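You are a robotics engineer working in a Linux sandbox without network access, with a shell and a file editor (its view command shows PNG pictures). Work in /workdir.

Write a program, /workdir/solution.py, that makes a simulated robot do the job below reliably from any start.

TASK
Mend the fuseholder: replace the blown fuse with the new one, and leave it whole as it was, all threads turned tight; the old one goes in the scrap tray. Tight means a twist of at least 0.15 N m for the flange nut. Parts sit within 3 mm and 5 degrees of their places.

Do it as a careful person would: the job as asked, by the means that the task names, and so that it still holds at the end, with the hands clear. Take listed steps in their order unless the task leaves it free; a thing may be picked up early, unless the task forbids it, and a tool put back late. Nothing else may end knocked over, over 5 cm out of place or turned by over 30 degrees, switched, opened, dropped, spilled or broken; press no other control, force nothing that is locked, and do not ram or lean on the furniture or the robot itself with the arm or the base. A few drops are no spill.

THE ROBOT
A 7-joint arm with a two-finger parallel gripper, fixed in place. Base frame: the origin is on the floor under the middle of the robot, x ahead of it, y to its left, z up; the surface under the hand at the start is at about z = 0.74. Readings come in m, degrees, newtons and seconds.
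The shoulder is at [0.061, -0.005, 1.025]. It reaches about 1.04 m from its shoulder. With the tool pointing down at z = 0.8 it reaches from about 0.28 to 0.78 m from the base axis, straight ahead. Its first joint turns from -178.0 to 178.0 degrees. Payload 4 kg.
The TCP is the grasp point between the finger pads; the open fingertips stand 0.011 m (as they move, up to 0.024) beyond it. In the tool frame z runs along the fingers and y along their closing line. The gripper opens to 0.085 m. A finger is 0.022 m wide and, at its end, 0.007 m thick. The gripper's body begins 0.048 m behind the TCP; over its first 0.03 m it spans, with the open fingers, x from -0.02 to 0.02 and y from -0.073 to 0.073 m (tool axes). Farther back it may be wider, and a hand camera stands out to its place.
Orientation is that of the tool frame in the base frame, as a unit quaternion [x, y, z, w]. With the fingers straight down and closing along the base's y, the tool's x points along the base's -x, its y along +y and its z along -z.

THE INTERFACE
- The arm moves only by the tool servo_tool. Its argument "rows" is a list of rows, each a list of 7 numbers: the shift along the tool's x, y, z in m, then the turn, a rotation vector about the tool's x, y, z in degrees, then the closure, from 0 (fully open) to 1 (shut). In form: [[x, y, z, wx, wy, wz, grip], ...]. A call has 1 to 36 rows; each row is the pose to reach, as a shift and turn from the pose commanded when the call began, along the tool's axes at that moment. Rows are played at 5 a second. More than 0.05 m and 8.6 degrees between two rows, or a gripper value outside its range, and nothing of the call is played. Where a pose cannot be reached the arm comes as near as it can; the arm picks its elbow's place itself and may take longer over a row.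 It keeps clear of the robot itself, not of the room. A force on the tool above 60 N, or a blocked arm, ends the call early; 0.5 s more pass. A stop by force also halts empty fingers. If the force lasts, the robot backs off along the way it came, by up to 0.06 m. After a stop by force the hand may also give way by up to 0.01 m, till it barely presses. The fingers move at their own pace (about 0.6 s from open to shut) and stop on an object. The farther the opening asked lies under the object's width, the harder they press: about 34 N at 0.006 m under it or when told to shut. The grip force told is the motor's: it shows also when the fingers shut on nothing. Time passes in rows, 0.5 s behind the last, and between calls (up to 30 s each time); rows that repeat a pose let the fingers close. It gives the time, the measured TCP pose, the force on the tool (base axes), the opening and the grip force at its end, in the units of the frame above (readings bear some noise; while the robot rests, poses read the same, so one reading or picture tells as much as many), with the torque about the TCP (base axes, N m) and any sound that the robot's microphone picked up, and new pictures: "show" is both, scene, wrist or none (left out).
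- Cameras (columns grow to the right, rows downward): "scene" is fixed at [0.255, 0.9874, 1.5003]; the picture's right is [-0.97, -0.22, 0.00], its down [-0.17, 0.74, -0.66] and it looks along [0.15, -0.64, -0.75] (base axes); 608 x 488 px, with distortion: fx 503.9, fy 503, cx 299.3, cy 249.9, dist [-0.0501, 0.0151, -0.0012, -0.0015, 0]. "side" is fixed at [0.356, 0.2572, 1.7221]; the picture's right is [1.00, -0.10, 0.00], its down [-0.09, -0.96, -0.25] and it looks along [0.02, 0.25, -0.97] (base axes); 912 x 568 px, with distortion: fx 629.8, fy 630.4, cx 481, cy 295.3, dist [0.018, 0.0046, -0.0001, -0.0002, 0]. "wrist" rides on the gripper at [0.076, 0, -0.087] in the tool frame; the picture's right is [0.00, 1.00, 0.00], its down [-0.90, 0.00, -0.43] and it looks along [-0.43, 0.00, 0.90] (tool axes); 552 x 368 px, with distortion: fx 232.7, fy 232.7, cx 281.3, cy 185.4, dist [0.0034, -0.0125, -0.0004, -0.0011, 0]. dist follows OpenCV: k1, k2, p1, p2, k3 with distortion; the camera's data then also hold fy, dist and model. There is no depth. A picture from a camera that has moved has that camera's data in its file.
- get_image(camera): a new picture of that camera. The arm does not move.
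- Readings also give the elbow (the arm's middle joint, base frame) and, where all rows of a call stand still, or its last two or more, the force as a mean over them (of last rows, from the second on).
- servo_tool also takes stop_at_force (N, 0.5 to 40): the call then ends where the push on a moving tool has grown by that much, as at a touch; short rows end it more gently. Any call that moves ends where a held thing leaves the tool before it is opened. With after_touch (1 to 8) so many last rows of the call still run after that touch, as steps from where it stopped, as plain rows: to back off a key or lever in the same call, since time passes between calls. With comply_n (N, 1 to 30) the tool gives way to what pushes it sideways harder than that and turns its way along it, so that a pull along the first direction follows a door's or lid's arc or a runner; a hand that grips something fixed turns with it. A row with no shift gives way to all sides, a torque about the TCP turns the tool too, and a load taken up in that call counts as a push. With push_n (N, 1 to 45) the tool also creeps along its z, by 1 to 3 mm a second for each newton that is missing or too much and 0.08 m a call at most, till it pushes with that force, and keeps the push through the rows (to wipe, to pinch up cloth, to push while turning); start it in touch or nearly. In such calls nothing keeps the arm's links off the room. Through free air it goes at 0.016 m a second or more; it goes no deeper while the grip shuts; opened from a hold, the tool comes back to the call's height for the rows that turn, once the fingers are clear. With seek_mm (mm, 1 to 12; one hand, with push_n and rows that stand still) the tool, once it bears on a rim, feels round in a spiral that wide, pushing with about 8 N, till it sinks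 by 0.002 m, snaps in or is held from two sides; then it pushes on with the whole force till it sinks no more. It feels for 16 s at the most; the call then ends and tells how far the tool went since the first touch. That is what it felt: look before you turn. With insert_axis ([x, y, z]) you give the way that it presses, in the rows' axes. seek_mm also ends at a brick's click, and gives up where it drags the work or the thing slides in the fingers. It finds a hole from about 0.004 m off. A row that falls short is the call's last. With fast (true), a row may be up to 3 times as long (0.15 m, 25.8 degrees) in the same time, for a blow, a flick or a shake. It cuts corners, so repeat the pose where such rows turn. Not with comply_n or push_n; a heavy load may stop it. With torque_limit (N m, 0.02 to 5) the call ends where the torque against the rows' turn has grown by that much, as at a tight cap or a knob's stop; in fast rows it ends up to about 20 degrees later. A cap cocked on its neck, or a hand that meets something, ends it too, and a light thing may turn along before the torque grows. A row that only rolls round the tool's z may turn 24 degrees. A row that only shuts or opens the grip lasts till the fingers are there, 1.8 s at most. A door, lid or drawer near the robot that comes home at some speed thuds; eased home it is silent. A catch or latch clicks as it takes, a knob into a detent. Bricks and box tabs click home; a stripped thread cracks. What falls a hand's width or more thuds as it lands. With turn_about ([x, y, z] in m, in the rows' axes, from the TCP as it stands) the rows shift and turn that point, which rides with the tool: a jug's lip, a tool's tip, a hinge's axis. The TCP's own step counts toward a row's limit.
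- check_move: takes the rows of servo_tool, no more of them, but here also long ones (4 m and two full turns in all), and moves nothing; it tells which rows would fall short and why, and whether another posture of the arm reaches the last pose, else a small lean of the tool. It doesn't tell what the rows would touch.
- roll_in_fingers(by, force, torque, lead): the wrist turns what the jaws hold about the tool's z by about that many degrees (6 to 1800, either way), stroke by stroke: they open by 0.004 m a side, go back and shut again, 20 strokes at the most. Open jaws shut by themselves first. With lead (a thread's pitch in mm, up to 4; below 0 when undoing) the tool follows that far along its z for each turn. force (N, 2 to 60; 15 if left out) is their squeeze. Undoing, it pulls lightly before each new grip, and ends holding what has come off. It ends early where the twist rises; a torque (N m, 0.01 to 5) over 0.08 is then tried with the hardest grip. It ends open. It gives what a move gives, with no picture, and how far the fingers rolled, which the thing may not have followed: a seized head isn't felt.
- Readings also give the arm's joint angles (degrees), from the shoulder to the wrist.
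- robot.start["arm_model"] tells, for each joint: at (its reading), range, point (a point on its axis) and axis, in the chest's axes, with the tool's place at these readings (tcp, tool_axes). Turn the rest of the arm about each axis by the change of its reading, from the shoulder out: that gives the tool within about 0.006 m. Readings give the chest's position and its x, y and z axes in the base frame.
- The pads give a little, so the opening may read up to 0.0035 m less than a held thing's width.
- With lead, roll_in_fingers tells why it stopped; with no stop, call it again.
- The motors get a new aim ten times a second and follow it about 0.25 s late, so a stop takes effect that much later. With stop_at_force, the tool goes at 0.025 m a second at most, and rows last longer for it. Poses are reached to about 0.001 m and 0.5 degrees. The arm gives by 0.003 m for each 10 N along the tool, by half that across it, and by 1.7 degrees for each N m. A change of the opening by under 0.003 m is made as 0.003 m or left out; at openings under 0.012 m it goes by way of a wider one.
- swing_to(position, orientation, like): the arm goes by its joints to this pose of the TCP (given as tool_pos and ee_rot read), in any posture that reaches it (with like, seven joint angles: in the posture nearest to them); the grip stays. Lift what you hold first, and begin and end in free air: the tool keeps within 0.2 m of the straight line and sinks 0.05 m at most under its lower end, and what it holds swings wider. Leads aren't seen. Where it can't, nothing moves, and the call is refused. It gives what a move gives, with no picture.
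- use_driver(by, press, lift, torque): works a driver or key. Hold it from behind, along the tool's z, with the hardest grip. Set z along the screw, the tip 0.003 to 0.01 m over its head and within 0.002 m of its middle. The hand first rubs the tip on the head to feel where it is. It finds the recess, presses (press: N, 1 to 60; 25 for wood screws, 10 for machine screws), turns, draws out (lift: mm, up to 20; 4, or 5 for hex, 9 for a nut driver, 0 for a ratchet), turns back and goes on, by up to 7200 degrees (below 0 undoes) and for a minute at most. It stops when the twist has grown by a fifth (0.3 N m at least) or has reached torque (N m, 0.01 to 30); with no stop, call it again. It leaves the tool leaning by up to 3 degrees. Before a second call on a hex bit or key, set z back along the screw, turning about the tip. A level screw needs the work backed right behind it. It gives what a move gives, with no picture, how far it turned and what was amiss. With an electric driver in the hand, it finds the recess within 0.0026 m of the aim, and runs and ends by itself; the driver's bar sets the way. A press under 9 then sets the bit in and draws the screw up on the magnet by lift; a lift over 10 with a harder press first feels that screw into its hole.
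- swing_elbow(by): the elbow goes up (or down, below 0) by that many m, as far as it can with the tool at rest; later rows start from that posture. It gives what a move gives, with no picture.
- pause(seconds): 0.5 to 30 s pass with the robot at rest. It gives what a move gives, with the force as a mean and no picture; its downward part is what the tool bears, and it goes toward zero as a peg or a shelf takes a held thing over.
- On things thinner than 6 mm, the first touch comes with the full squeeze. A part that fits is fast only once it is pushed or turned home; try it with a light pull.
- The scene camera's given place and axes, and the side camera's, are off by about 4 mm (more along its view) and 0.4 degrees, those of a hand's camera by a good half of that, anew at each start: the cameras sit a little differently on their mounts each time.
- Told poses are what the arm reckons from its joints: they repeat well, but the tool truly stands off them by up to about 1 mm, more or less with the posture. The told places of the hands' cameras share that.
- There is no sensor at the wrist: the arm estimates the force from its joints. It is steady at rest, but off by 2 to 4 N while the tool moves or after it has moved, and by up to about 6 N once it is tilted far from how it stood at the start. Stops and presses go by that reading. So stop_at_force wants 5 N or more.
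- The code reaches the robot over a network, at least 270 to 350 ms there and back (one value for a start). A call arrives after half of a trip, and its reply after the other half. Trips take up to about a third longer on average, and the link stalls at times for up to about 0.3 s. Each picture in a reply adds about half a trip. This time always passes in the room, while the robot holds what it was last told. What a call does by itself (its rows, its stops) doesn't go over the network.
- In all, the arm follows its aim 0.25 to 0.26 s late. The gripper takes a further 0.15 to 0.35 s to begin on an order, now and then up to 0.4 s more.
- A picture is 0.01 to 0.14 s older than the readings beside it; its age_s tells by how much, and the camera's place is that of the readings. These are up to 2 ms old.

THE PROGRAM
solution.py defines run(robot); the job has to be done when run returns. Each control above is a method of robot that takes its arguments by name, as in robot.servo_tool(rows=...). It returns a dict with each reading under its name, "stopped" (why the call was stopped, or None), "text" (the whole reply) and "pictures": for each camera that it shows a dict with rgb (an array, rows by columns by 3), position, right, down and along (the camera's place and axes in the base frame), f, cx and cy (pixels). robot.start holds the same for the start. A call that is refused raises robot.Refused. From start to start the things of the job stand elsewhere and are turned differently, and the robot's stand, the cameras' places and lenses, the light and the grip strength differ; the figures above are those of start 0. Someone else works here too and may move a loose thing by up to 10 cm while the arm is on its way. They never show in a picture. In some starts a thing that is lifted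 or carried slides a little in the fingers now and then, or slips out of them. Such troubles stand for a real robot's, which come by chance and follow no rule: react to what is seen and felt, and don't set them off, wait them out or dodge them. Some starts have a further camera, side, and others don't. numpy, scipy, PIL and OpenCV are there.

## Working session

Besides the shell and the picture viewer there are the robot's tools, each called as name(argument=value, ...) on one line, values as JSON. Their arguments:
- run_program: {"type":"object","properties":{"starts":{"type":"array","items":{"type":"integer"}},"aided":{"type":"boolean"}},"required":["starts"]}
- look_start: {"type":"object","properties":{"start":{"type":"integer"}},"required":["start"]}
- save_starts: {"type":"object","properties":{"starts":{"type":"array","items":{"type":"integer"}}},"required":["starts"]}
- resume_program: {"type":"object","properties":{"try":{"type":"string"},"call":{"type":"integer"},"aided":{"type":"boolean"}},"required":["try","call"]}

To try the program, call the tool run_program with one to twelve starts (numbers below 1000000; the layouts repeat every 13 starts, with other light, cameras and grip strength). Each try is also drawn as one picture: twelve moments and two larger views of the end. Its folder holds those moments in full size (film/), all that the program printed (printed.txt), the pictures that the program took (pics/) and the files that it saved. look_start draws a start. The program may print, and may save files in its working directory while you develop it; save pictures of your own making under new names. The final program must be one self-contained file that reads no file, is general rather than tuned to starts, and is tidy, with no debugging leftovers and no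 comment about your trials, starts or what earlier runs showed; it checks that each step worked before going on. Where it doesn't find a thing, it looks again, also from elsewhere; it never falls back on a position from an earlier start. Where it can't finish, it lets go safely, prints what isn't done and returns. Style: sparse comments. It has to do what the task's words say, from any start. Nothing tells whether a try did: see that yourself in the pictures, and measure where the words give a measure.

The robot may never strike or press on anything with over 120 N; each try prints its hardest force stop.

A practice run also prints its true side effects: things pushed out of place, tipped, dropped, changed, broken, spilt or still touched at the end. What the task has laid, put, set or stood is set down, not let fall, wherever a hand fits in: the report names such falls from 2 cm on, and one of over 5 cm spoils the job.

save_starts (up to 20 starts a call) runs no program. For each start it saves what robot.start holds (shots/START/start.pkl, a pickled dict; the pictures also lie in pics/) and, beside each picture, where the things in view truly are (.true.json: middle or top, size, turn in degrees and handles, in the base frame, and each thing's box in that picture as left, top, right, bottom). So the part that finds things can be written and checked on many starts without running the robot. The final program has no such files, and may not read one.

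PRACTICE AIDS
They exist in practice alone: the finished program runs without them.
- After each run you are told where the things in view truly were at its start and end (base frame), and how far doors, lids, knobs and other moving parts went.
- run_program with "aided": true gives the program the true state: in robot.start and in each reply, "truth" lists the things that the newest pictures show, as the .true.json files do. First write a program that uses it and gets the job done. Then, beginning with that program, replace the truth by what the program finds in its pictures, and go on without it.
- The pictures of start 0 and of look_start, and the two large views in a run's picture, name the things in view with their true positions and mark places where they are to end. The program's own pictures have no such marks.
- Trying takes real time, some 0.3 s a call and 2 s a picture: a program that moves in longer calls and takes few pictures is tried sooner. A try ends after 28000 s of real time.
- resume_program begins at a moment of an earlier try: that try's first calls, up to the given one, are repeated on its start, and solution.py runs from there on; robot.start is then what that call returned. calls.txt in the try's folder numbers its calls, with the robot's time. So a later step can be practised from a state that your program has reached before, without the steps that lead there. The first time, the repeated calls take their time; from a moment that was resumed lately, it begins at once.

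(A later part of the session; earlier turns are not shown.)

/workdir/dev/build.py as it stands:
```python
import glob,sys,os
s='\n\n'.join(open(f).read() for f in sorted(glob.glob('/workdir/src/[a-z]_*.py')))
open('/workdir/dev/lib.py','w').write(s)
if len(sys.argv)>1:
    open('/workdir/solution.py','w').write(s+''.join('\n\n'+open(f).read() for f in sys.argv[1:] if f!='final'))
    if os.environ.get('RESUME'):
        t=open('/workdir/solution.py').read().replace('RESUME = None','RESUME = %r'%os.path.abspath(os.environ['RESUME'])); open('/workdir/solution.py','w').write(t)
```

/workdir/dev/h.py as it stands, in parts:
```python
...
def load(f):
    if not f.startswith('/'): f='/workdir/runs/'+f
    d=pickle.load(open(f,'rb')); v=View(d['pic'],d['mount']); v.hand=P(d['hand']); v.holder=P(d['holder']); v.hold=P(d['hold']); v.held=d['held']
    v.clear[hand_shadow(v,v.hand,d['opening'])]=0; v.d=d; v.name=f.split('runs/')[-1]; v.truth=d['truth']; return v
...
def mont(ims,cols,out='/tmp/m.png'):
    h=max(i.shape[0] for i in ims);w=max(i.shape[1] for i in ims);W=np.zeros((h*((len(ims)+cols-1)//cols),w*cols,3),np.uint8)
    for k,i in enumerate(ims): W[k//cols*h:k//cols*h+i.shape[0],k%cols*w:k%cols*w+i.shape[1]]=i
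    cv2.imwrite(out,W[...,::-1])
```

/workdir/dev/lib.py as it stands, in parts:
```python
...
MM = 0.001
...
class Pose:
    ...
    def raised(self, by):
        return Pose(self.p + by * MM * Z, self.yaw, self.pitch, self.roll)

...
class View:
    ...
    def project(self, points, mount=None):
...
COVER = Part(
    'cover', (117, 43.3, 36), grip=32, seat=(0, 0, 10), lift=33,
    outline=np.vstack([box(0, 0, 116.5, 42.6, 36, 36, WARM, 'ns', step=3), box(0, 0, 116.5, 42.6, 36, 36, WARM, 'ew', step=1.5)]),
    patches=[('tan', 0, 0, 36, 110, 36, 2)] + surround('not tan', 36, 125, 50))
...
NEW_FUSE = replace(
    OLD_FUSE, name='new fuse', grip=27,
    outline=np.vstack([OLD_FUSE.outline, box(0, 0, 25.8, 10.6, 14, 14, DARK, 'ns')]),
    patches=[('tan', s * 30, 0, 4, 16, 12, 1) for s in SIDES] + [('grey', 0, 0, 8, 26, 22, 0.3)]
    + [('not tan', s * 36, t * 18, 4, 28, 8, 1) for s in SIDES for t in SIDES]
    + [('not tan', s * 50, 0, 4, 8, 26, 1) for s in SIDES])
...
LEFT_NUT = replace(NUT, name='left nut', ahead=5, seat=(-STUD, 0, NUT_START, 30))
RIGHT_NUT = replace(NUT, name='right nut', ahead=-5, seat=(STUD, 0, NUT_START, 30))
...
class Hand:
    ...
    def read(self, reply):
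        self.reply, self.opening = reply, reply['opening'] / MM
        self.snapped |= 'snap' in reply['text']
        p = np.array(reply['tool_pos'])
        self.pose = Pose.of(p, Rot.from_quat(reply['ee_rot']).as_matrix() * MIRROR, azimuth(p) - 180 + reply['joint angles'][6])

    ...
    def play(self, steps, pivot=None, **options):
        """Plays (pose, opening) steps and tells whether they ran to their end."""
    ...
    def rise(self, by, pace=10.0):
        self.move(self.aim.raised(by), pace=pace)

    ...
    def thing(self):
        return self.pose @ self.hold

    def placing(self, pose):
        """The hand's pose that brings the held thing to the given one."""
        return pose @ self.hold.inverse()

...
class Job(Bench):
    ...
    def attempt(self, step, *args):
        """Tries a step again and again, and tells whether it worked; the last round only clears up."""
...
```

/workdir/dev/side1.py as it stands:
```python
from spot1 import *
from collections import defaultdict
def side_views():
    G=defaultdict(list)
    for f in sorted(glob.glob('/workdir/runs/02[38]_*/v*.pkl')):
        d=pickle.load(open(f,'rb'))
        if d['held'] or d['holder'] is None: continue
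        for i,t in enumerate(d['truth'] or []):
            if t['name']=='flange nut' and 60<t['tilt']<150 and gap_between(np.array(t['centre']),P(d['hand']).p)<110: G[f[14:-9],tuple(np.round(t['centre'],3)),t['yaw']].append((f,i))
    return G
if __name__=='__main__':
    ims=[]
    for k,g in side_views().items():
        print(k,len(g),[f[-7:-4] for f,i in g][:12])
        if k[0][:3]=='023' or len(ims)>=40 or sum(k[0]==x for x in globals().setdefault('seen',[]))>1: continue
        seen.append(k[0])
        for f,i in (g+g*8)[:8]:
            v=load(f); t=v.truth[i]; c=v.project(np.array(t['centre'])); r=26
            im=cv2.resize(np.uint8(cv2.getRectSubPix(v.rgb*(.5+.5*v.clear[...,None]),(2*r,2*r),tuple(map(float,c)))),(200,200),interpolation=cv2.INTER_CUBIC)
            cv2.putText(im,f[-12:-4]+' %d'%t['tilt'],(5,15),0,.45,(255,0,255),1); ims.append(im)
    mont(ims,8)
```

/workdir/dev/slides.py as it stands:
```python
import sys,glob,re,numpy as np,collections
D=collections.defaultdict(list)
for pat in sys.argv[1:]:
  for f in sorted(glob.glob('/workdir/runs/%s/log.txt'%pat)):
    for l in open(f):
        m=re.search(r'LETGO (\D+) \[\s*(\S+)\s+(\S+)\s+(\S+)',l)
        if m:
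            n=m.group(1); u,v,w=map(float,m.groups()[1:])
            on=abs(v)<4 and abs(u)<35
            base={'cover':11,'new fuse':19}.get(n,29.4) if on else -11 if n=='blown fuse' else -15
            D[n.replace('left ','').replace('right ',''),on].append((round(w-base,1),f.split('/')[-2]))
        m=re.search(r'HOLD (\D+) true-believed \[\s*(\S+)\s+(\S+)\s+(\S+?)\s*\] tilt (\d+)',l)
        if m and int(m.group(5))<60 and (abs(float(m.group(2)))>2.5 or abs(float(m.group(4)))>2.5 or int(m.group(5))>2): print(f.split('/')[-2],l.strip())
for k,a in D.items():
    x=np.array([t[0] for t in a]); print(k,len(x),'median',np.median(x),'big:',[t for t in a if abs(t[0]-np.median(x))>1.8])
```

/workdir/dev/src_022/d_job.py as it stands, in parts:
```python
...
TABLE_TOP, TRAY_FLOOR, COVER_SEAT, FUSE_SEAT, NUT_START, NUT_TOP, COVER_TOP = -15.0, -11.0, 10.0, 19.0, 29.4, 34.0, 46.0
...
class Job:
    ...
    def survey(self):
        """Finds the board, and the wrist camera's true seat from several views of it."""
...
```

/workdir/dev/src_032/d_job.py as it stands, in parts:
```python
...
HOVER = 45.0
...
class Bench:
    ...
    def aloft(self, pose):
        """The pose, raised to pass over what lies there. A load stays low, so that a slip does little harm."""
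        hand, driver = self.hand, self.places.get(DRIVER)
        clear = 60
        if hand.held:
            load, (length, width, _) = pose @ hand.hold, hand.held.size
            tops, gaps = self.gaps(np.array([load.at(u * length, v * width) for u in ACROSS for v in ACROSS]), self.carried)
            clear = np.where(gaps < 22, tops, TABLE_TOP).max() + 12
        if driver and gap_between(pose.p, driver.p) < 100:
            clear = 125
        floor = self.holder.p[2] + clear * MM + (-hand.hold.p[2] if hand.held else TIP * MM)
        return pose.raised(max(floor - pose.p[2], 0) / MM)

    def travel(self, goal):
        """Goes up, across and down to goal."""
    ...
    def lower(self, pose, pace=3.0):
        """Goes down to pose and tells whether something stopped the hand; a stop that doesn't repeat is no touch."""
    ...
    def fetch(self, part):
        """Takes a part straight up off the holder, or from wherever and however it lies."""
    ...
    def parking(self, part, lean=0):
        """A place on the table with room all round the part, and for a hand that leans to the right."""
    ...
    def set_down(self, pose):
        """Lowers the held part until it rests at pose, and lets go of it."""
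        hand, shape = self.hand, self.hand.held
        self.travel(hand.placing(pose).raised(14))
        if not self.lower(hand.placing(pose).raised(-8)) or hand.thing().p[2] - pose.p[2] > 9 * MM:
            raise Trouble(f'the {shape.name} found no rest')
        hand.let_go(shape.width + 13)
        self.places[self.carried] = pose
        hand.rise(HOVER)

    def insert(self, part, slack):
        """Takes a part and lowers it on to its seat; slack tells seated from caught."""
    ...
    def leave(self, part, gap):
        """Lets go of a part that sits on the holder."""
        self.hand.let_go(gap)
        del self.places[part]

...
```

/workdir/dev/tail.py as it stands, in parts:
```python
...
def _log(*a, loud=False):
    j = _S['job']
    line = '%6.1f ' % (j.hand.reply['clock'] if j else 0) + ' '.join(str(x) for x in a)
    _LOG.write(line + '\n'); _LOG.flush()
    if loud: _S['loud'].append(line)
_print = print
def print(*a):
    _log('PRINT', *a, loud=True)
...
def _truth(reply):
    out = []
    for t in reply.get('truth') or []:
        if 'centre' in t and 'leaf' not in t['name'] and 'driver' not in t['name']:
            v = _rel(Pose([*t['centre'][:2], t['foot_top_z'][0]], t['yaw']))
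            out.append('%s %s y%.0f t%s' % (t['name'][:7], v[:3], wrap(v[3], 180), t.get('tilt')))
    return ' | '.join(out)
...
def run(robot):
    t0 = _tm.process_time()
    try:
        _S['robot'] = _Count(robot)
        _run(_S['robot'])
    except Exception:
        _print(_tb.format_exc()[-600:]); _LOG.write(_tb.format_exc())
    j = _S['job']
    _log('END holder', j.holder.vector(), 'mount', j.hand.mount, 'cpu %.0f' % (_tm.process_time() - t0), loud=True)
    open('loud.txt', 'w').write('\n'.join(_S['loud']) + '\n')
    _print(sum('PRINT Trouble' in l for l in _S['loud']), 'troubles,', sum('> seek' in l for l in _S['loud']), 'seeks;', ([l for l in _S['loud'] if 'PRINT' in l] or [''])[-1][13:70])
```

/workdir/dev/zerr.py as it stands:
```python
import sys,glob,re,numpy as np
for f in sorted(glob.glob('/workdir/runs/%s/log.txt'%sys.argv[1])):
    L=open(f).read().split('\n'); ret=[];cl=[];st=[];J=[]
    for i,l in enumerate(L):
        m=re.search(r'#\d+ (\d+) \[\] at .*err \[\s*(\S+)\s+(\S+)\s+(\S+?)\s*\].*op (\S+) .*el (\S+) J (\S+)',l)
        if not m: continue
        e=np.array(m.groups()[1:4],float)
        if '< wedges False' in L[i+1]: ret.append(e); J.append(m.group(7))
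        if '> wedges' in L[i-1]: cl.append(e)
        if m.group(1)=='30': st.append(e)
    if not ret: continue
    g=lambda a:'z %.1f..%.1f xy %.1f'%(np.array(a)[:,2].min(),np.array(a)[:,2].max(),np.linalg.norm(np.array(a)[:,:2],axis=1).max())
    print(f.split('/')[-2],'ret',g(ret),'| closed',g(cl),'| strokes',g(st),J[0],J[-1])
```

```bash
cd /workdir; cat dev/h.py | head -50; cat dev/side2.py | head -40; grep -n "LOOK" runs/033_start137/log.txt | sed -n 9,16p | cut -c1-20; grep "LOOK" runs/033_start144/log.txt | awk '$1>433 && $1<480' | cut -c1-20;  grep "LOOK" runs/033_start148/log.txt | awk '$1>430 && $1<475' | cut -c1-20; grep "LOOK" runs/033_start137/log.txt | awk '$1>461 && $1<525' | cut -c1-20; grep "LOOK" runs/033_start146/log.txt | awk '$1>52 && $1<100' | cut -c1-20; grep "LOOK" runs/033_start141/log.txt | awk '$1>915 && $1<1015' | cut -c1-20
```

```text
import sys,pickle,glob,json,os
sys.path.insert(0,'/workdir/dev')
from lib import *
np.set_printoptions(precision=2,suppress=True,linewidth=200)
def P(x): return None if x is None else Pose(np.array(x[:3])*MM,*x[3:])
def load(f):
    if not f.startswith('/'): f='/workdir/runs/'+f
    d=pickle.load(open(f,'rb')); v=View(d['pic'],d['mount']); v.hand=P(d['hand']); v.holder=P(d['holder']); v.hold=P(d['hold']); v.held=d['held']
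    v.clear[hand_shadow(v,v.hand,d['opening'])]=0; v.d=d; v.name=f.split('runs/')[-1]; v.truth=d['truth']; return v
def draw(v,model=None,pose=None,sc=2,reach=2,mask=True):
    im=v.rgb.copy()
    if mask: im[v.clear<.5]=im[v.clear<.5]*.7+(0,50,0)
    im=cv2.resize(np.uint8(im),None,fx=sc,fy=sc,interpolation=cv2.INTER_CUBIC)
    if model is not None:
        l,s,a,n=v.edges(model,pose,reach); q=v.project(pose.p+l@pose.axes.T*MM)
        for p0,p1,aa in zip(q,s,a):
            e=abs((p0-p1)@aa); cv2.circle(im,tuple(np.int32((p0+.5)*sc*16-8)),12,(0,255,0) if e<.5 else (0,200,255) if e<1 else (255,0,255),-1,cv2.LINE_AA,4)
    return im
def ortho(v,w,u0=-170,u1=170,v0=-80,v1=80,sc=4,grid=20):
    us=np.arange(u0,u1,1/sc); vs=np.arange(v1,v0,-1/sc); U,V=np.meshgrid(us,vs)
    g=v.holder.p+np.dstack([U,V,np.full_like(U,w)])@v.holder.axes.T*MM
    im=np.uint8(v.sample(v.rgb,v.project(g)))
    if grid:
        for u in range(-400,400,grid):
            for t in range(-400,400,grid):
                if u0<u<u1 and v0<t<v1: cv2.circle(im,(int((u-u0)*sc),int((v1-t)*sc)),2 if u%100==0 and t%100==0 else 1,(255,0,255),-1)
    return im
def mont(ims,cols,out='/tmp/m.png'):
    h=max(i.shape[0] for i in ims);w=max(i.shape[1] for i in ims);W=np.zeros((h*((len(ims)+cols-1)//cols),w*cols,3),np.uint8)
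    for k,i in enumerate(ims): W[k//cols*h:k//cols*h+i.shape[0],k%cols*w:k%cols*w+i.shape[1]]=i
    cv2.imwrite(out,W[...,::-1])
from side1 import *
def sets():
    out=[]
    for k,g in side_views().items():
        fs=[f for f,i in g]; n=0
        if k[0][:3]=='023': out.append((fs[:3] if '108' in k[0] else fs[:2],g[0][1])); continue
        for j in range(len(g)-2):
            d=[pickle.load(open(f,'rb')) for f in fs[j:j+3]]; y=[round(x['hand'][3]-x['holder'][3]) for x in d]
            if abs(y[0]+180)<3 and abs(y[1]+90)<3 and abs(y[2])<3 and n<3: out.append((fs[j:j+3],g[j][1])); n+=1
    return out
def one3(c):
    fs,i=c; vs=[load(f) for f in fs]; v=vs[0]; t=v.truth[i]; b=bench(v,t); part=LEFT_NUT; tp=np.array(t['centre'])
    near=v.holder.local(tp)[:2]; out=[]; ims=[]
    for k,shape in enumerate((part,*part.fallen)):
        slack = (5, 5, 0.2, 0.01 if shape.round else 6, 0.05, 0.05)
        s,p=match(vs, shape, b.holder.at(near[0], near[1], -15), .012)
        pose, share = fit([(view, shape.outline) for view in vs], p, slack, (3, 2, 2))
        if k in (1,2): ims.append((s*share,shape,pose))
        worst=0
        if FAR:
            b.places[NUT]=Pose([*tp[:2],.74])
            for level in (-15,0,21):
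                s2,p2=match(vs, shape, b.holder.at(near[0], near[1], level), .1, lambda q:b.possible(part)(q)&(np.linalg.norm((q-tp)[:,:2],axis=1)>.018))
                if p2: worst=max(worst,s2*fit([(view, shape.outline) for view in vs], p2, slack, (3, 2, 2))[1])
        out.append('%.2f*%.2f=%.2f e%3.1f y%4.0f [%.2f]'%(s,share,s*share,gap_between(pose.p,tp),wrap(pose.yaw-t['yaw']),worst))
    _,shape,pose=max(ims,key=lambda x:x[0]); ims=[]
    for v in (vs*2)[:3]:
        c=v.project(tp); r=20; sc=5
        im=cv2.resize(np.uint8(cv2.getRectSubPix(v.rgb,(2*r,2*r),tuple(map(float,c)))),None,fx=sc,fy=sc,interpolation=cv2.INTER_CUBIC)
        for q in v.project(pose.p+shape.outline[:,[0,1,4]]@pose.axes.T*MM): cv2.circle(im,tuple(np.int32((q-c+r)*sc)),1,(0,255,0),-1)
        ims.append(im)
    return (fs[0][23:-4],'off %2.0f'%gap_between(tp,vs[0].hand.p),t['tilt'],*out),ims
FAR=len(sys.argv)>1
if __name__=='__main__':
    R=Pool(2).map(one3,sets())
    for r,_ in R: print(*r,sep=' | ')
    mont([i for _,ims in R for i in ims],9)
240: 425.9   LOOK 9 
270: 445.6   LOOK 10
276: 448.4   LOOK 11
302: 470.9   LOOK 12
323: 489.6   LOOK 13
333: 495.9   LOOK 14
341: 506.5   LOOK 15
344: 511.5   LOOK 16
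 442.8   LOOK 8 new 
 448.7   LOOK 9 new 
 459.8   LOOK 10 new
 464.9   LOOK 11 new
 469.9   LOOK 12 new
 475.0   LOOK 13 new
 439.2   LOOK 8 new 
 443.9   LOOK 9 new 
 456.3   LOOK 10 new
 461.4   LOOK 11 new
 466.4   LOOK 12 new
 471.4   LOOK 13 new
 470.9   LOOK 12 new
 489.6   LOOK 13 new
 495.9   LOOK 14 new
 506.5   LOOK 15 new
 511.5   LOOK 16 new
 516.5   LOOK 17 new
 521.5   LOOK 18 new
  61.0   LOOK 5 new 
  71.5   LOOK 6 new 
  76.5   LOOK 7 new 
  81.7   LOOK 8 new 
  86.8   LOOK 9 new 
  90.9   LOOK 10 new
  99.9   LOOK 11 new
 924.1   LOOK 19 new
 934.1   LOOK 20 new
 939.2   LOOK 21 new
 944.3   LOOK 22 new
 949.4   LOOK 23 new
 954.8   LOOK 24 new
 965.4   LOOK 25 new
 970.4   LOOK 26 new
 975.5   LOOK 27 new
 980.6   LOOK 28 new
 985.4   LOOK 29 new
 996.0   LOOK 30 new
1001.1   LOOK 31 new
1006.1   LOOK 32 new
1011.3   LOOK 33 new
```

```bash
cd /workdir/dev && python - <<'E'
from h import *
fs=['033_start137/v015','033_start137/v017','033_start144/v011','033_start144/v012','033_start148/v011','033_start148/v012','033_start146/v010','033_start146/v007','033_start141/v024','033_start141/v029','033_start141/v031','032_start132/v018']
ims=[]
for f in fs:
    v=load(f+'.pkl'); n='blown' if f[9:12] in('137','144','148') else 'amber'
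    t=[t for t in v.truth if t['name'].startswith(n) and 'centre' in t]
    c=v.project(np.array(t[0]['centre'])) if t else (276,184)
    ims.append(cv2.resize(np.uint8(cv2.getRectSubPix(v.rgb,(220,220),tuple(map(float,c)))),None,fx=1.4,fy=1.4,interpolation=cv2.INTER_CUBIC))
mont(ims,4)
E
```

```text
(no output)
```

View /tmp/m.png

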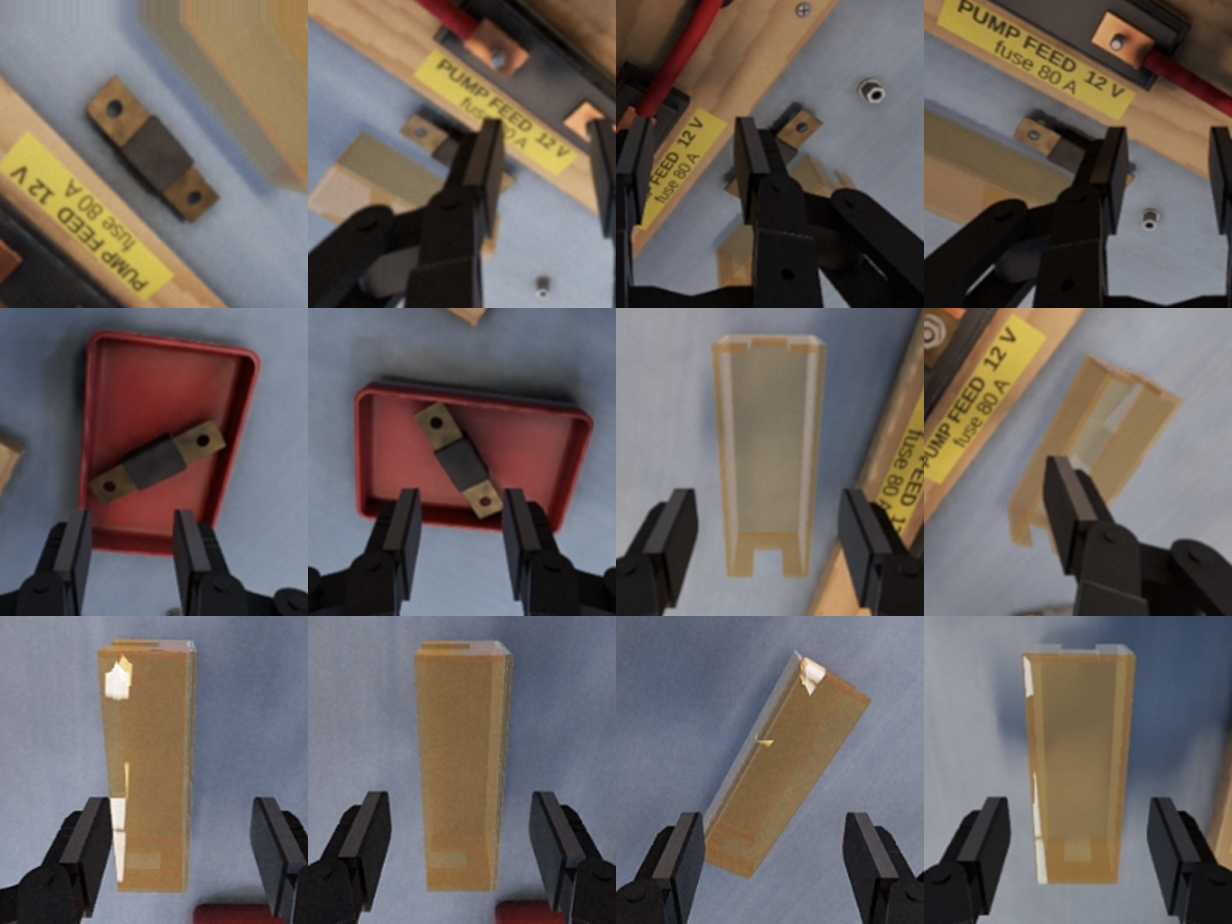

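```bash
cd /workdir && python - <<'E'
p='src/d_job.py'; s=open(p).read()
s=s.replace("""        \"\"\"Lowers the held part until it rests at pose, and lets go of it.\"\"\"
        hand, shape = self.hand, self.hand.held
        self.travel(hand.placing(pose).raised(14))
        if not self.lower(hand.placing(pose).raised(-8)) or hand.thing().p[2] - pose.p[2] > 9 * MM:
""","""        \"\"\"Lowers the held part until it rests at pose, however it has slid in the fingers, and lets go of it.\"\"\"
        hand, shape = self.hand, self.hand.held
        self.travel(hand.placing(pose).raised(18))
        if not self.lower(hand.placing(pose).raised(-12)):
""")
s=s.replace("""            clear = np.where(gaps < 22, tops, TABLE_TOP).max() + 12
""","""            clear = np.where(gaps < 22, tops + 17, TABLE_TOP + 12).max()
""")
open(p,'w').write(s)
E
cat > dev/exp6.py <<'E'
def _run(robot):
    job = Job(robot); hand = job.hand
    job.survey()
    def show(what):
        hand.play([(hand.aim, hand.gap)], show='both'); _log('  TRUTH', what, _truth(hand.reply))
    rec = job.recover
    def recover(t):
        show('drop'); rec(t)
    job.recover = recover
    def park(part):
        job.fetch(part); job.set_down(job.parking(part))
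    def back(part, slack):
        job.insert(part, slack); job.leave(part, part.width + 15); hand.rise(HOVER)
    for k in range(8):
        if not (job.attempt(park, COVER) and job.attempt(back, COVER, 5.5)): return
    job.attempt(job.take_cover_off); job.attempt(job.take_nut_off, LEFT_NUT); job.attempt(job.take_nut_off, RIGHT_NUT); job.attempt(job.scrap_old_fuse)
    for k in range(8):
        if not (job.attempt(back, NEW_FUSE, 6) and job.attempt(park, NEW_FUSE)): return
    print('all done')
E
python dev/build.py dev/tail.py dev/exp6.py
```

```text
(no output)
```

run_program(starts=[101,104,105,108,122,129,132,140], aided=true)

```text
start 101: the program ran to its end; ended at 417 s after 218 calls; force stops 0; side effects: none; picture: runs/034_start101/film.png
truly, at the start (base frame, m): new fuse middle [0.286, 0.652, 0.747], turned -158.0 degrees; flange nut middle [0.484, 0.555, 0.784], turned -45.0 degrees; flange nut middle [0.527, 0.512, 0.784], turned -45.0 degrees; amber cover middle [0.506, 0.534, 0.783], turned -45.0 degrees; blown fuse middle [0.506, 0.534, 0.781], turned -45.0 degrees; scrap tray top [0.664, 0.33, 0.744], turned -33.0 degrees
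truly, at the end (base frame, m): new fuse middle [0.286, 0.652, 0.747], turned -158.0 degrees; flange nut middle [0.484, 0.555, 0.784], turned -45.0 degrees; flange nut middle [0.527, 0.512, 0.784], turned -45.0 degrees; amber cover middle [0.505, 0.534, 0.784], turned -45.0 degrees; blown fuse middle [0.506, 0.534, 0.781], turned -45.0 degrees; scrap tray top [0.664, 0.33, 0.744], turned -33.0 degrees; nut driver middle [0.732, 0.442, 0.807], turned -45.0 degrees; scrap tray middle [0.664, 0.33, 0.751], turned -33.0 degrees; leaflet middle [0.706, 0.754, 0.873], turned -62.0 degrees
UT); job.attempt(job.scrap_old_fuse)
    ~~~~~~~~~~~^^^^^^^^^^^^^^^^^^^^
  File "solution.py", line 1007, in attempt
    step(*args)
    ~~~~^^^^^^^
  File "solution.py", line 1132, in g
    _P(open('state_%03d_%s.pkl' % (_S['calls'], name), 'wb')).dump((dict(self.__dict__, sights=sights), _S['done'], _S['calls'], _S['n'], list(self.robot.start['pictures'])))
    ~~~~~~~~~~~~~~~~~~~~~~~~~~~~~~~~~~~~~~~~~~~~~~~~~~~~~~~~~~~~~~^^^^^^^^^^^^^^^^^^^^^^^^^^^^^^^^^^^^^^^^^^^^^^^^^^^^^^^^^^^^^^^^^^^^^^^^^^^^^^^^^^^^^^^^^^^^^^^^^^^^^^^^^^^^
AttributeError: Can't get local object '_run.<locals>.recover'

0 troubles, 0 seeks;

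start 104: the program ran to its end; ended at 408 s after 218 calls; force stops 0; side effects: none; picture: runs/034_start104/film.png
truly, at the start (base frame, m): new fuse middle [0.316, 0.624, 0.747], turned -154.0 degrees; flange nut middle [0.413, 0.485, 0.784], turned -45.0 degrees; flange nut middle [0.456, 0.442, 0.784], turned -45.0 degrees; amber cover middle [0.435, 0.463, 0.783], turned -45.0 degrees; blown fuse middle [0.435, 0.463, 0.781], turned -45.0 degrees; scrap tray top [0.588, 0.244, 0.744], turned -36.0 degrees
truly, at the end (base frame, m): new fuse middle [0.316, 0.624, 0.747], turned -154.0 degrees; flange nut middle [0.413, 0.485, 0.784], turned -45.0 degrees; flange nut middle [0.456, 0.442, 0.784], turned -45.0 degrees; amber cover middle [0.435, 0.463, 0.784], turned -45.0 degrees; blown fuse middle [0.435, 0.463, 0.781], turned -45.0 degrees; scrap tray top [0.588, 0.244, 0.744], turned -36.0 degrees; nut driver middle [0.661, 0.371, 0.807], turned -45.0 degrees; scrap tray middle [0.588, 0.244, 0.751], turned -36.0 degrees; leaflet middle [0.684, 0.691, 0.873], turned -60.0 degrees
UT); job.attempt(job.scrap_old_fuse)
    ~~~~~~~~~~~^^^^^^^^^^^^^^^^^^^^
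  File "solution.py", line 1007, in attempt
    step(*args)
    ~~~~^^^^^^^
  File "solution.py", line 1132, in g
    _P(open('state_%03d_%s.pkl' % (_S['calls'], name), 'wb')).dump((dict(self.__dict__, sights=sights), _S['done'], _S['calls'], _S['n'], list(self.robot.start['pictures'])))
    ~~~~~~~~~~~~~~~~~~~~~~~~~~~~~~~~~~~~~~~~~~~~~~~~~~~~~~~~~~~~~~^^^^^^^^^^^^^^^^^^^^^^^^^^^^^^^^^^^^^^^^^^^^^^^^^^^^^^^^^^^^^^^^^^^^^^^^^^^^^^^^^^^^^^^^^^^^^^^^^^^^^^^^^^^^
AttributeError: Can't get local object '_run.<locals>.recover'

0 troubles, 0 seeks;

start 105: the program ran to its end; ended at 419 s after 218 calls; force stops 0; side effects: none; picture: runs/034_start105/film.png
truly, at the start (base frame, m): new fuse middle [0.329, 0.654, 0.747], turned -35.0 degrees; flange nut middle [0.519, 0.449, 0.784], turned -45.0 degrees; flange nut middle [0.563, 0.406, 0.784], turned -45.0 degrees; amber cover middle [0.541, 0.428, 0.783], turned -45.0 degrees; blown fuse middle [0.541, 0.428, 0.781], turned -45.0 degrees; scrap tray top [0.67, 0.22, 0.744], turned -29.0 degrees; scrap tray middle [0.67, 0.22, 0.751], turned -29.0 degrees
truly, at the end (base frame, m): new fuse middle [0.329, 0.654, 0.747], turned -35.0 degrees; flange nut middle [0.519, 0.449, 0.784], turned -45.0 degrees; flange nut middle [0.563, 0.406, 0.784], turned -45.0 degrees; amber cover middle [0.541, 0.428, 0.784], turned -45.0 degrees; blown fuse middle [0.541, 0.428, 0.781], turned -45.0 degrees; scrap tray top [0.67, 0.22, 0.744], turned -29.0 degrees; nut driver middle [0.767, 0.336, 0.807], turned -45.0 degrees; scrap tray middle [0.67, 0.22, 0.751], turned -29.0 degrees; leaflet middle [0.681, 0.666, 0.873], turned -53.0 degrees
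UT); job.attempt(job.scrap_old_fuse)
    ~~~~~~~~~~~^^^^^^^^^^^^^^^^^^^^
  File "solution.py", line 1007, in attempt
    step(*args)
    ~~~~^^^^^^^
  File "solution.py", line 1132, in g
    _P(open('state_%03d_%s.pkl' % (_S['calls'], name), 'wb')).dump((dict(self.__dict__, sights=sights), _S['done'], _S['calls'], _S['n'], list(self.robot.start['pictures'])))
    ~~~~~~~~~~~~~~~~~~~~~~~~~~~~~~~~~~~~~~~~~~~~~~~~~~~~~~~~~~~~~~^^^^^^^^^^^^^^^^^^^^^^^^^^^^^^^^^^^^^^^^^^^^^^^^^^^^^^^^^^^^^^^^^^^^^^^^^^^^^^^^^^^^^^^^^^^^^^^^^^^^^^^^^^^^
AttributeError: Can't get local object '_run.<locals>.recover'

0 troubles, 0 seeks;

start 108: the program ran to its end; ended at 447 s after 225 calls; force stops 0; side effects: none; picture: runs/034_start108/film.png
truly, at the start (base frame, m): new fuse middle [0.29, 0.69, 0.747], turned -165.0 degrees; flange nut middle [0.519, 0.52, 0.784], turned -45.0 degrees; flange nut middle [0.563, 0.477, 0.784], turned -45.0 degrees; amber cover middle [0.541, 0.499, 0.783], turned -45.0 degrees; blown fuse middle [0.541, 0.499, 0.781], turned -45.0 degrees; scrap tray top [0.592, 0.3, 0.744], turned -11.0 degrees; scrap tray middle [0.592, 0.3, 0.751], turned -11.0 degrees
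truly, at the end (base frame, m): new fuse middle [0.29, 0.69, 0.747], turned -165.0 degrees; flange nut middle [0.519, 0.52, 0.784], turned -45.0 degrees; flange nut middle [0.563, 0.477, 0.784], turned -45.0 degrees; amber cover middle [0.541, 0.498, 0.784], turned -45.0 degrees; blown fuse middle [0.541, 0.499, 0.781], turned -45.0 degrees; scrap tray top [0.592, 0.3, 0.744], turned -11.0 degrees; scrap tray middle [0.592, 0.3, 0.751], turned -11.0 degrees; nut driver middle [0.767, 0.407, 0.807], turned -45.0 degrees; leaflet middle [0.799, 0.651, 0.873], turned -38.0 degrees
UT); job.attempt(job.scrap_old_fuse)
    ~~~~~~~~~~~^^^^^^^^^^^^^^^^^^^^
  File "solution.py", line 1007, in attempt
    step(*args)
    ~~~~^^^^^^^
  File "solution.py", line 1132, in g
    _P(open('state_%03d_%s.pkl' % (_S['calls'], name), 'wb')).dump((dict(self.__dict__, sights=sights), _S['done'], _S['calls'], _S['n'], list(self.robot.start['pictures'])))
    ~~~~~~~~~~~~~~~~~~~~~~~~~~~~~~~~~~~~~~~~~~~~~~~~~~~~~~~~~~~~~~^^^^^^^^^^^^^^^^^^^^^^^^^^^^^^^^^^^^^^^^^^^^^^^^^^^^^^^^^^^^^^^^^^^^^^^^^^^^^^^^^^^^^^^^^^^^^^^^^^^^^^^^^^^^
AttributeError: Can't get local object '_run.<locals>.recover'

0 troubles, 0 seeks;

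start 122: the program ran to its end; ended at 410 s after 219 calls; force stops 0; side effects: none; picture: runs/034_start122/film.png
truly, at the start (base frame, m): new fuse middle [0.55, 0.341, 0.747], turned 136.0 degrees; flange nut middle [0.585, 0.1, 0.784], turned -90.0 degrees; flange nut middle [0.585, 0.039, 0.784], turned -90.0 degrees; amber cover middle [0.585, 0.07, 0.783], turned -90.0 degrees; blown fuse middle [0.585, 0.07, 0.781], turned -90.0 degrees; scrap tray top [0.458, -0.119, 0.744], turned -65.0 degrees; scrap tray middle [0.458, -0.119, 0.751], turned -65.0 degrees; nut driver middle [0.68, -0.155, 0.807], turned -90.0 degrees
truly, at the end (base frame, m): new fuse middle [0.55, 0.341, 0.747], turned 136.0 degrees; flange nut middle [0.585, 0.1, 0.784], turned -90.0 degrees; flange nut middle [0.585, 0.039, 0.784], turned -90.0 degrees; amber cover middle [0.585, 0.07, 0.784], turned -90.0 degrees; blown fuse middle [0.585, 0.07, 0.781], turned -90.0 degrees; scrap tray top [0.458, -0.119, 0.744], turned -65.0 degrees; nut driver middle [0.68, -0.155, 0.807], turned -90.0 degrees; scrap tray middle [0.458, -0.119, 0.751], turned -65.0 degrees; leaflet middle [0.937, -0.015, 0.873], turned -101.0 degrees
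UT); job.attempt(job.scrap_old_fuse)
    ~~~~~~~~~~~^^^^^^^^^^^^^^^^^^^^
  File "solution.py", line 1007, in attempt
    step(*args)
    ~~~~^^^^^^^
  File "solution.py", line 1132, in g
    _P(open('state_%03d_%s.pkl' % (_S['calls'], name), 'wb')).dump((dict(self.__dict__, sights=sights), _S['done'], _S['calls'], _S['n'], list(self.robot.start['pictures'])))
    ~~~~~~~~~~~~~~~~~~~~~~~~~~~~~~~~~~~~~~~~~~~~~~~~~~~~~~~~~~~~~~^^^^^^^^^^^^^^^^^^^^^^^^^^^^^^^^^^^^^^^^^^^^^^^^^^^^^^^^^^^^^^^^^^^^^^^^^^^^^^^^^^^^^^^^^^^^^^^^^^^^^^^^^^^^
AttributeError: Can't get local object '_run.<locals>.recover'

0 troubles, 0 seeks;

start 129: the program ran to its end; ended at 439 s after 218 calls; force stops 0; side effects: none; picture: runs/034_start129/film.png
truly, at the start (base frame, m): new fuse middle [0.46, 0.289, 0.747], turned -93.0 degrees; flange nut middle [0.59, 0.449, 0.784], turned -45.0 degrees; flange nut middle [0.633, 0.406, 0.784], turned -45.0 degrees; amber cover middle [0.612, 0.428, 0.783], turned -45.0 degrees; blown fuse middle [0.612, 0.428, 0.781], turned -45.0 degrees; scrap tray top [0.688, 0.163, 0.744], turned -37.0 degrees
truly, at the end (base frame, m): new fuse middle [0.46, 0.289, 0.747], turned -93.0 degrees; flange nut middle [0.59, 0.449, 0.784], turned -45.0 degrees; flange nut middle [0.633, 0.406, 0.784], turned -45.0 degrees; amber cover middle [0.612, 0.427, 0.784], turned -45.0 degrees; blown fuse middle [0.612, 0.428, 0.781], turned -45.0 degrees; scrap tray top [0.688, 0.163, 0.744], turned -37.0 degrees; nut driver middle [0.838, 0.336, 0.807], turned -45.0 degrees; leaflet middle [0.739, 0.674, 0.873], turned -49.0 degrees; scrap tray middle [0.688, 0.163, 0.751], turned -37.0 degrees
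UT); job.attempt(job.scrap_old_fuse)
    ~~~~~~~~~~~^^^^^^^^^^^^^^^^^^^^
  File "solution.py", line 1007, in attempt
    step(*args)
    ~~~~^^^^^^^
  File "solution.py", line 1132, in g
    _P(open('state_%03d_%s.pkl' % (_S['calls'], name), 'wb')).dump((dict(self.__dict__, sights=sights), _S['done'], _S['calls'], _S['n'], list(self.robot.start['pictures'])))
    ~~~~~~~~~~~~~~~~~~~~~~~~~~~~~~~~~~~~~~~~~~~~~~~~~~~~~~~~~~~~~~^^^^^^^^^^^^^^^^^^^^^^^^^^^^^^^^^^^^^^^^^^^^^^^^^^^^^^^^^^^^^^^^^^^^^^^^^^^^^^^^^^^^^^^^^^^^^^^^^^^^^^^^^^^^
AttributeError: Can't get local object '_run.<locals>.recover'

0 troubles, 0 seeks;

start 132: the program ran to its end; ended at 422 s after 218 calls; force stops 0; side effects: none; picture: runs/034_start132/film.png
truly, at the start (base frame, m): new fuse middle [0.315, 0.581, 0.747], turned -103.0 degrees; flange nut middle [0.555, 0.485, 0.784], turned -45.0 degrees; flange nut middle [0.598, 0.441, 0.784], turned -45.0 degrees; amber cover middle [0.576, 0.463, 0.783], turned -45.0 degrees; blown fuse middle [0.576, 0.463, 0.781], turned -45.0 degrees; scrap tray top [0.685, 0.251, 0.744], turned -35.0 degrees
truly, at the end (base frame, m): new fuse middle [0.315, 0.581, 0.747], turned -103.0 degrees; flange nut middle [0.555, 0.485, 0.784], turned -45.0 degrees; flange nut middle [0.598, 0.441, 0.784], turned -45.0 degrees; amber cover middle [0.577, 0.463, 0.784], turned -45.0 degrees; blown fuse middle [0.576, 0.463, 0.781], turned -45.0 degrees; scrap tray top [0.685, 0.251, 0.744], turned -35.0 degrees; nut driver middle [0.803, 0.371, 0.807], turned -45.0 degrees; scrap tray middle [0.685, 0.251, 0.751], turned -35.0 degrees; leaflet middle [0.795, 0.643, 0.873], turned -33.0 degrees
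UT); job.attempt(job.scrap_old_fuse)
    ~~~~~~~~~~~^^^^^^^^^^^^^^^^^^^^
  File "solution.py", line 1007, in attempt
    step(*args)
    ~~~~^^^^^^^
  File "solution.py", line 1132, in g
    _P(open('state_%03d_%s.pkl' % (_S['calls'], name), 'wb')).dump((dict(self.__dict__, sights=sights), _S['done'], _S['calls'], _S['n'], list(self.robot.start['pictures'])))
    ~~~~~~~~~~~~~~~~~~~~~~~~~~~~~~~~~~~~~~~~~~~~~~~~~~~~~~~~~~~~~~^^^^^^^^^^^^^^^^^^^^^^^^^^^^^^^^^^^^^^^^^^^^^^^^^^^^^^^^^^^^^^^^^^^^^^^^^^^^^^^^^^^^^^^^^^^^^^^^^^^^^^^^^^^^
AttributeError: Can't get local object '_run.<locals>.recover'

0 troubles, 0 seeks;

start 140: the program ran to its end; ended at 406 s after 217 calls; force stops 0; side effects: none; picture: runs/034_start140/film.png
truly, at the start (base frame, m): new fuse middle [0.286, 0.652, 0.747], turned -158.0 degrees; flange nut middle [0.484, 0.555, 0.784], turned -45.0 degrees; flange nut middle [0.527, 0.512, 0.784], turned -45.0 degrees; amber cover middle [0.506, 0.534, 0.783], turned -45.0 degrees; blown fuse middle [0.506, 0.534, 0.781], turned -45.0 degrees; scrap tray top [0.664, 0.33, 0.744], turned -33.0 degrees
truly, at the end (base frame, m): new fuse middle [0.286, 0.652, 0.747], turned -158.0 degrees; flange nut middle [0.484, 0.555, 0.784], turned -45.0 degrees; flange nut middle [0.527, 0.512, 0.784], turned -45.0 degrees; amber cover middle [0.506, 0.534, 0.784], turned -45.0 degrees; blown fuse middle [0.506, 0.534, 0.781], turned -45.0 degrees; scrap tray top [0.664, 0.33, 0.744], turned -33.0 degrees; nut driver middle [0.732, 0.442, 0.807], turned -45.0 degrees; scrap tray middle [0.664, 0.33, 0.751], turned -33.0 degrees; leaflet middle [0.706, 0.754, 0.873], turned -62.0 degrees
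UT); job.attempt(job.scrap_old_fuse)
    ~~~~~~~~~~~^^^^^^^^^^^^^^^^^^^^
  File "solution.py", line 1007, in attempt
    step(*args)
    ~~~~^^^^^^^
  File "solution.py", line 1132, in g
    _P(open('state_%03d_%s.pkl' % (_S['calls'], name), 'wb')).dump((dict(self.__dict__, sights=sights), _S['done'], _S['calls'], _S['n'], list(self.robot.start['pictures'])))
    ~~~~~~~~~~~~~~~~~~~~~~~~~~~~~~~~~~~~~~~~~~~~~~~~~~~~~~~~~~~~~~^^^^^^^^^^^^^^^^^^^^^^^^^^^^^^^^^^^^^^^^^^^^^^^^^^^^^^^^^^^^^^^^^^^^^^^^^^^^^^^^^^^^^^^^^^^^^^^^^^^^^^^^^^^^
AttributeError: Can't get local object '_run.<locals>.recover'

0 troubles, 0 seeks;
```

```bash
cd /workdir && python - <<'E'
p='dev/tail.py'; s=open(p).read()
s=s.replace("_print(_tb.format_exc()[-600:]); _LOG","_print('CRASH', _tb.format_exc()[-100:]); _LOG")
open(p,'w').write(s)
E
python dev/slides.py '034*' | cut -c1-700; grep -c "left the tool" runs/034*/log.txt | tr '\n' ' '; grep -h "HOLD" runs/034*/loud.txt | head
```

```text
034_start108 237.0   HOLD cover true-believed [ 0.7 -0.5  5.7] tilt 0
034_start122 353.3   HOLD cover true-believed [ 1.  -0.4 -4.6] tilt 0
034_start132 363.3   HOLD cover true-believed [ 0.8 -0.6 -5.8] tilt 0
('cover', False) 64 median -1.3 big: [(3.6, '034_start101'), (0.9, '034_start104'), (5.1, '034_start108'), (1.6, '034_start108'), (1.5, '034_start108'), (2.7, '034_start132'), (7.7, '034_start140'), (17.7, '034_start140')]
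('cover', True) 64 median -0.3 big: [(3.6, '034_start104'), (1.6, '034_start108'), (3.2, '034_start122')]
runs/034_start101/log.txt:0 runs/034_start104/log.txt:0 runs/034_start105/log.txt:0 runs/034_start108/log.txt:0 runs/034_start122/log.txt:0 runs/034_start129/log.txt:0 runs/034_start132/log.txt:0 runs/034_start140/log.txt:0  237.0   HOLD cover true-believed [ 0.7 -0.5  5.7] tilt 0
 353.3   HOLD cover true-believed [ 1.  -0.4 -4.6] tilt 0
 363.3   HOLD cover true-believed [ 0.8 -0.6 -5.8] tilt 0
```

```bash
cd /workdir && grep -B9 "LETGO cover \[ *\S* *\S* *2\.[67]" runs/034_start140/log.txt | sed -e 's/  */ /g' | cut -c1-170; echo; awk '$1>222 && $1<250' runs/034_start108/log.txt | grep -v "^ *[0-9.]* [<>] " | sed -e 's/  */ /g; s/new fus.*amber/amber/' | cut -c1-150
```

```text
 270.3 #145 1 [] at [-0.4 0. 86.8 -0. 0.4 -0. ] err [-0.3 0.3 -0.2] F [-0.2 -0.3 0. ] Mz -0.09 op 58.5 gf 0.0 el 1.20 J 49/66/-4/84 
 273.1 #146 10 ['stop_at_force'] at [-1. -0.7 41.3 -0. 0.4 -0. ] err [-1.2 0.2 -0.7] F [-0.5 0.3 -1.1] Mz 0.08 op 58.5 gf 0.0 el 1.18 J 49/68/-4/84 
 275.0 #147 1 [] at [-1. -0.5 41.9 -0. 0.4 -0. ] err [-1.1 0.3 -0.1] F [-0.6 0. -0.9] Mz 0.04 op 43.3 gf 36.1 el 1.18 J 49/68/-4/84 
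 275.0 < grasp None
 277.6 #148 9 [] at [-0.6 -0.1 74.9 -0. 0.4 -0. ] err [-0.5 0.3 -0.1] F [-0.1 -0.4 -0.9] Mz -0.07 op 43.3 gf 36.5 el 1.19 J 49/67/-4/84 
 277.6 < fetch None
 277.6 > set_down
 281.0 #149 13 [] at [ -1.8 -140.5 35. -0. 0.7 -0.1] err [-0.9 0.3 0.1] F [ 0. 0.2 -1.7] Mz -0.29 op 43.3 gf 37.1 el 1.30 J 48/49/-5/81 
 282.4 #150 11 ['stop_at_force'] at [ -1.6 -140.4 34.6 -0. 0.7 -0.1] err [-0.7 0.2 29.7] F [-0.8 -0.1 -1.1] Mz -0.32 op 43.3 gf 36.1 el 1.30 J 48/49/-5/81 stopped in row 
 282.4 LETGO cover [ -0.8 -140.4 2.7 -0. 0.4 -0.1]

 223.1 #112 13 [] at [-0.1 0.5 73.9 0.1 0. 0. ] err [ 0.3 0.4 -1.2] F [-0.9 -0.7 -1.3] Mz -0.02 op 43.2 gf 28.8 el 1.20 J 48/66/8/92 
 224.1 #113 1 ['show'] at [-0.3 0.5 74.8 0.1 0. 0. ] err [ 0.1 0.6 -0.3] F [-1. -0.8 -1.1] Mz -0.02 op 43.2 gf 28.6 el 1.20 J 48/66/8/92 
 224.1 LOOK 16 amber c [ 0.4 0.2 43.2] y-0 t0 | blown f [-0.3 0.9 19.2] y-0 t0 | scrap t [ 176.3 -104. -14.8] y34 t0
 224.1 HOLD cover true-believed [ 0.6 -0.3 0.5] tilt 0
 224.1 fit 1 from [-0.2 0.5 42.7 0.1 -0.1 0. ] to [ 1.3 0.9 41.8 0.3 -0.9 -0.3] share 0.67
 225.5 #114 1 [] at [-0.7 -1.6 73.5 -0.3 0.9 0.3] err [-0.4 -1. -0.5] F [-0.8 -0.7 -0.9] Mz 0.07 op 43.2 gf 28.8 el 1.20 J 48/65/8/92 
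 230.3 #115 20 ['stop_at_force'] at [-0.1 0.1 43.6 -0.3 0.7 0.5] err [ 1.2 -0.3 8.6] F [-0.5 -1.2 0.3] Mz 0.05 op 43.2 gf 28.3 el 1.19 J 48/67/8/92 st
 232.7 #116 5 ['stop_at_force'] at [-2.2 -0.2 39.5 -0. 1.1 0.3] err [-0.5 1. 4.5] F [ 1. 0.3 -0.1] Mz 0.1 op 43.2 gf 28.8 el 1.19 J 48/67/7/92 stopped
 234.2 #117 3 ['stop_at_force'] at [-2.1 -0.1 39.3 -0. 1.1 0.2] err [-0.4 1. 4.3] F [ 0.1 -0.2 4. ] Mz 0.08 op 43.2 gf 28.4 el 1.19 J 48/67/7/92 
 235.9 #118 4 [] at [-0.6 -2. 71.2 -0. 0.8 -0.1] err [-0.7 -1.4 -0.6] F [ 0.4 -0.2 -0.1] Mz 0.09 op 43.2 gf 28.4 el 1.20 J 48/65/7/92 
 237.0 #119 1 ['show'] at [-0.8 -1.9 71.5 -0. 0.9 0. ] err [-0.7 -1.2 -0.3] F [0.3 0.1 0.4] Mz 0.09 op 43.2 gf 27.9 el 1.20 J 48/65/7/92 
 237.0 LOOK 17 amber c [ 1.1 -1.9 43.2] y-0 t0 | blown f [-0.3 0.9 19.2] y-0 t0 | scrap t [ 176.3 -104. -14.8] y34 t0
 237.0 HOLD cover true-believed [ 0.7 -0.5 5.7] tilt 0
 237.0 fit 1 from [ 0.3 -1.5 38.5 0.1 0. -0.2] to [ 0.6 -1.4 42.8 0.1 -2.8 -0.3] share 0.61
 238.3 #120 1 [] at [ 0.1 -0.1 69.2 -0.4 3.7 0.6] err [ 0.4 0.3 -0.6] F [ 0.6 0.5 -0.1] Mz 0.17 op 43.2 gf 28.2 el 1.20 J 46/65/6/93 
 243.0 #121 20 ['stop_at_force'] at [-0.8 0.1 41.2 -0.2 3.3 0.7] err [-0.1 1.1 10.4] F [-1.2 0.7 0.3] Mz 0.0 op 43.2 gf 28.8 el 1.19 J 46/66/5/93 stop
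 244.9 #122 6 ['stop_at_force'] at [-0.7 0. 41.4 -0.3 3.7 0.1] err [-0.1 0.9 10.6] F [-1.5 1.1 1.1] Mz 0.01 op 43.2 gf 29.0 el 1.19 J 46/67/5/93 stopp
 244.9 LETGO cover [-0.8 0.5 12.6 -0.2 0.1 -0.2]
 246.3 #123 1 [] at [ 0.1 -1. 40.2 -0.3 3.6 0.1] err [-0.1 -1.3 -1.2] F [ 0.6 -2.3 -0.7] Mz 0.01 op 58.4 gf 0.2 el 1.19 J 46/67/5/93 
 248.2 #124 5 [] at [ 0.1 -1.4 85.4 -0.3 3.6 0.1] err [-0.4 -1.6 -1. ] F [ 0.2 1.8 -0.1] Mz 0.0 op 58.4 gf 0.1 el 1.20 J 46/65/5/93 
 249.3 #125 1 [] at [ 0.1 -1.2 85.5 -0.3 3.6 0.1] err [-0.3 -1.4 -0.9] F [ 0. 1.9 -0.3] Mz -0.01 op 58.4 gf 0.1 el 1.20 J 46/65/5/93 
```

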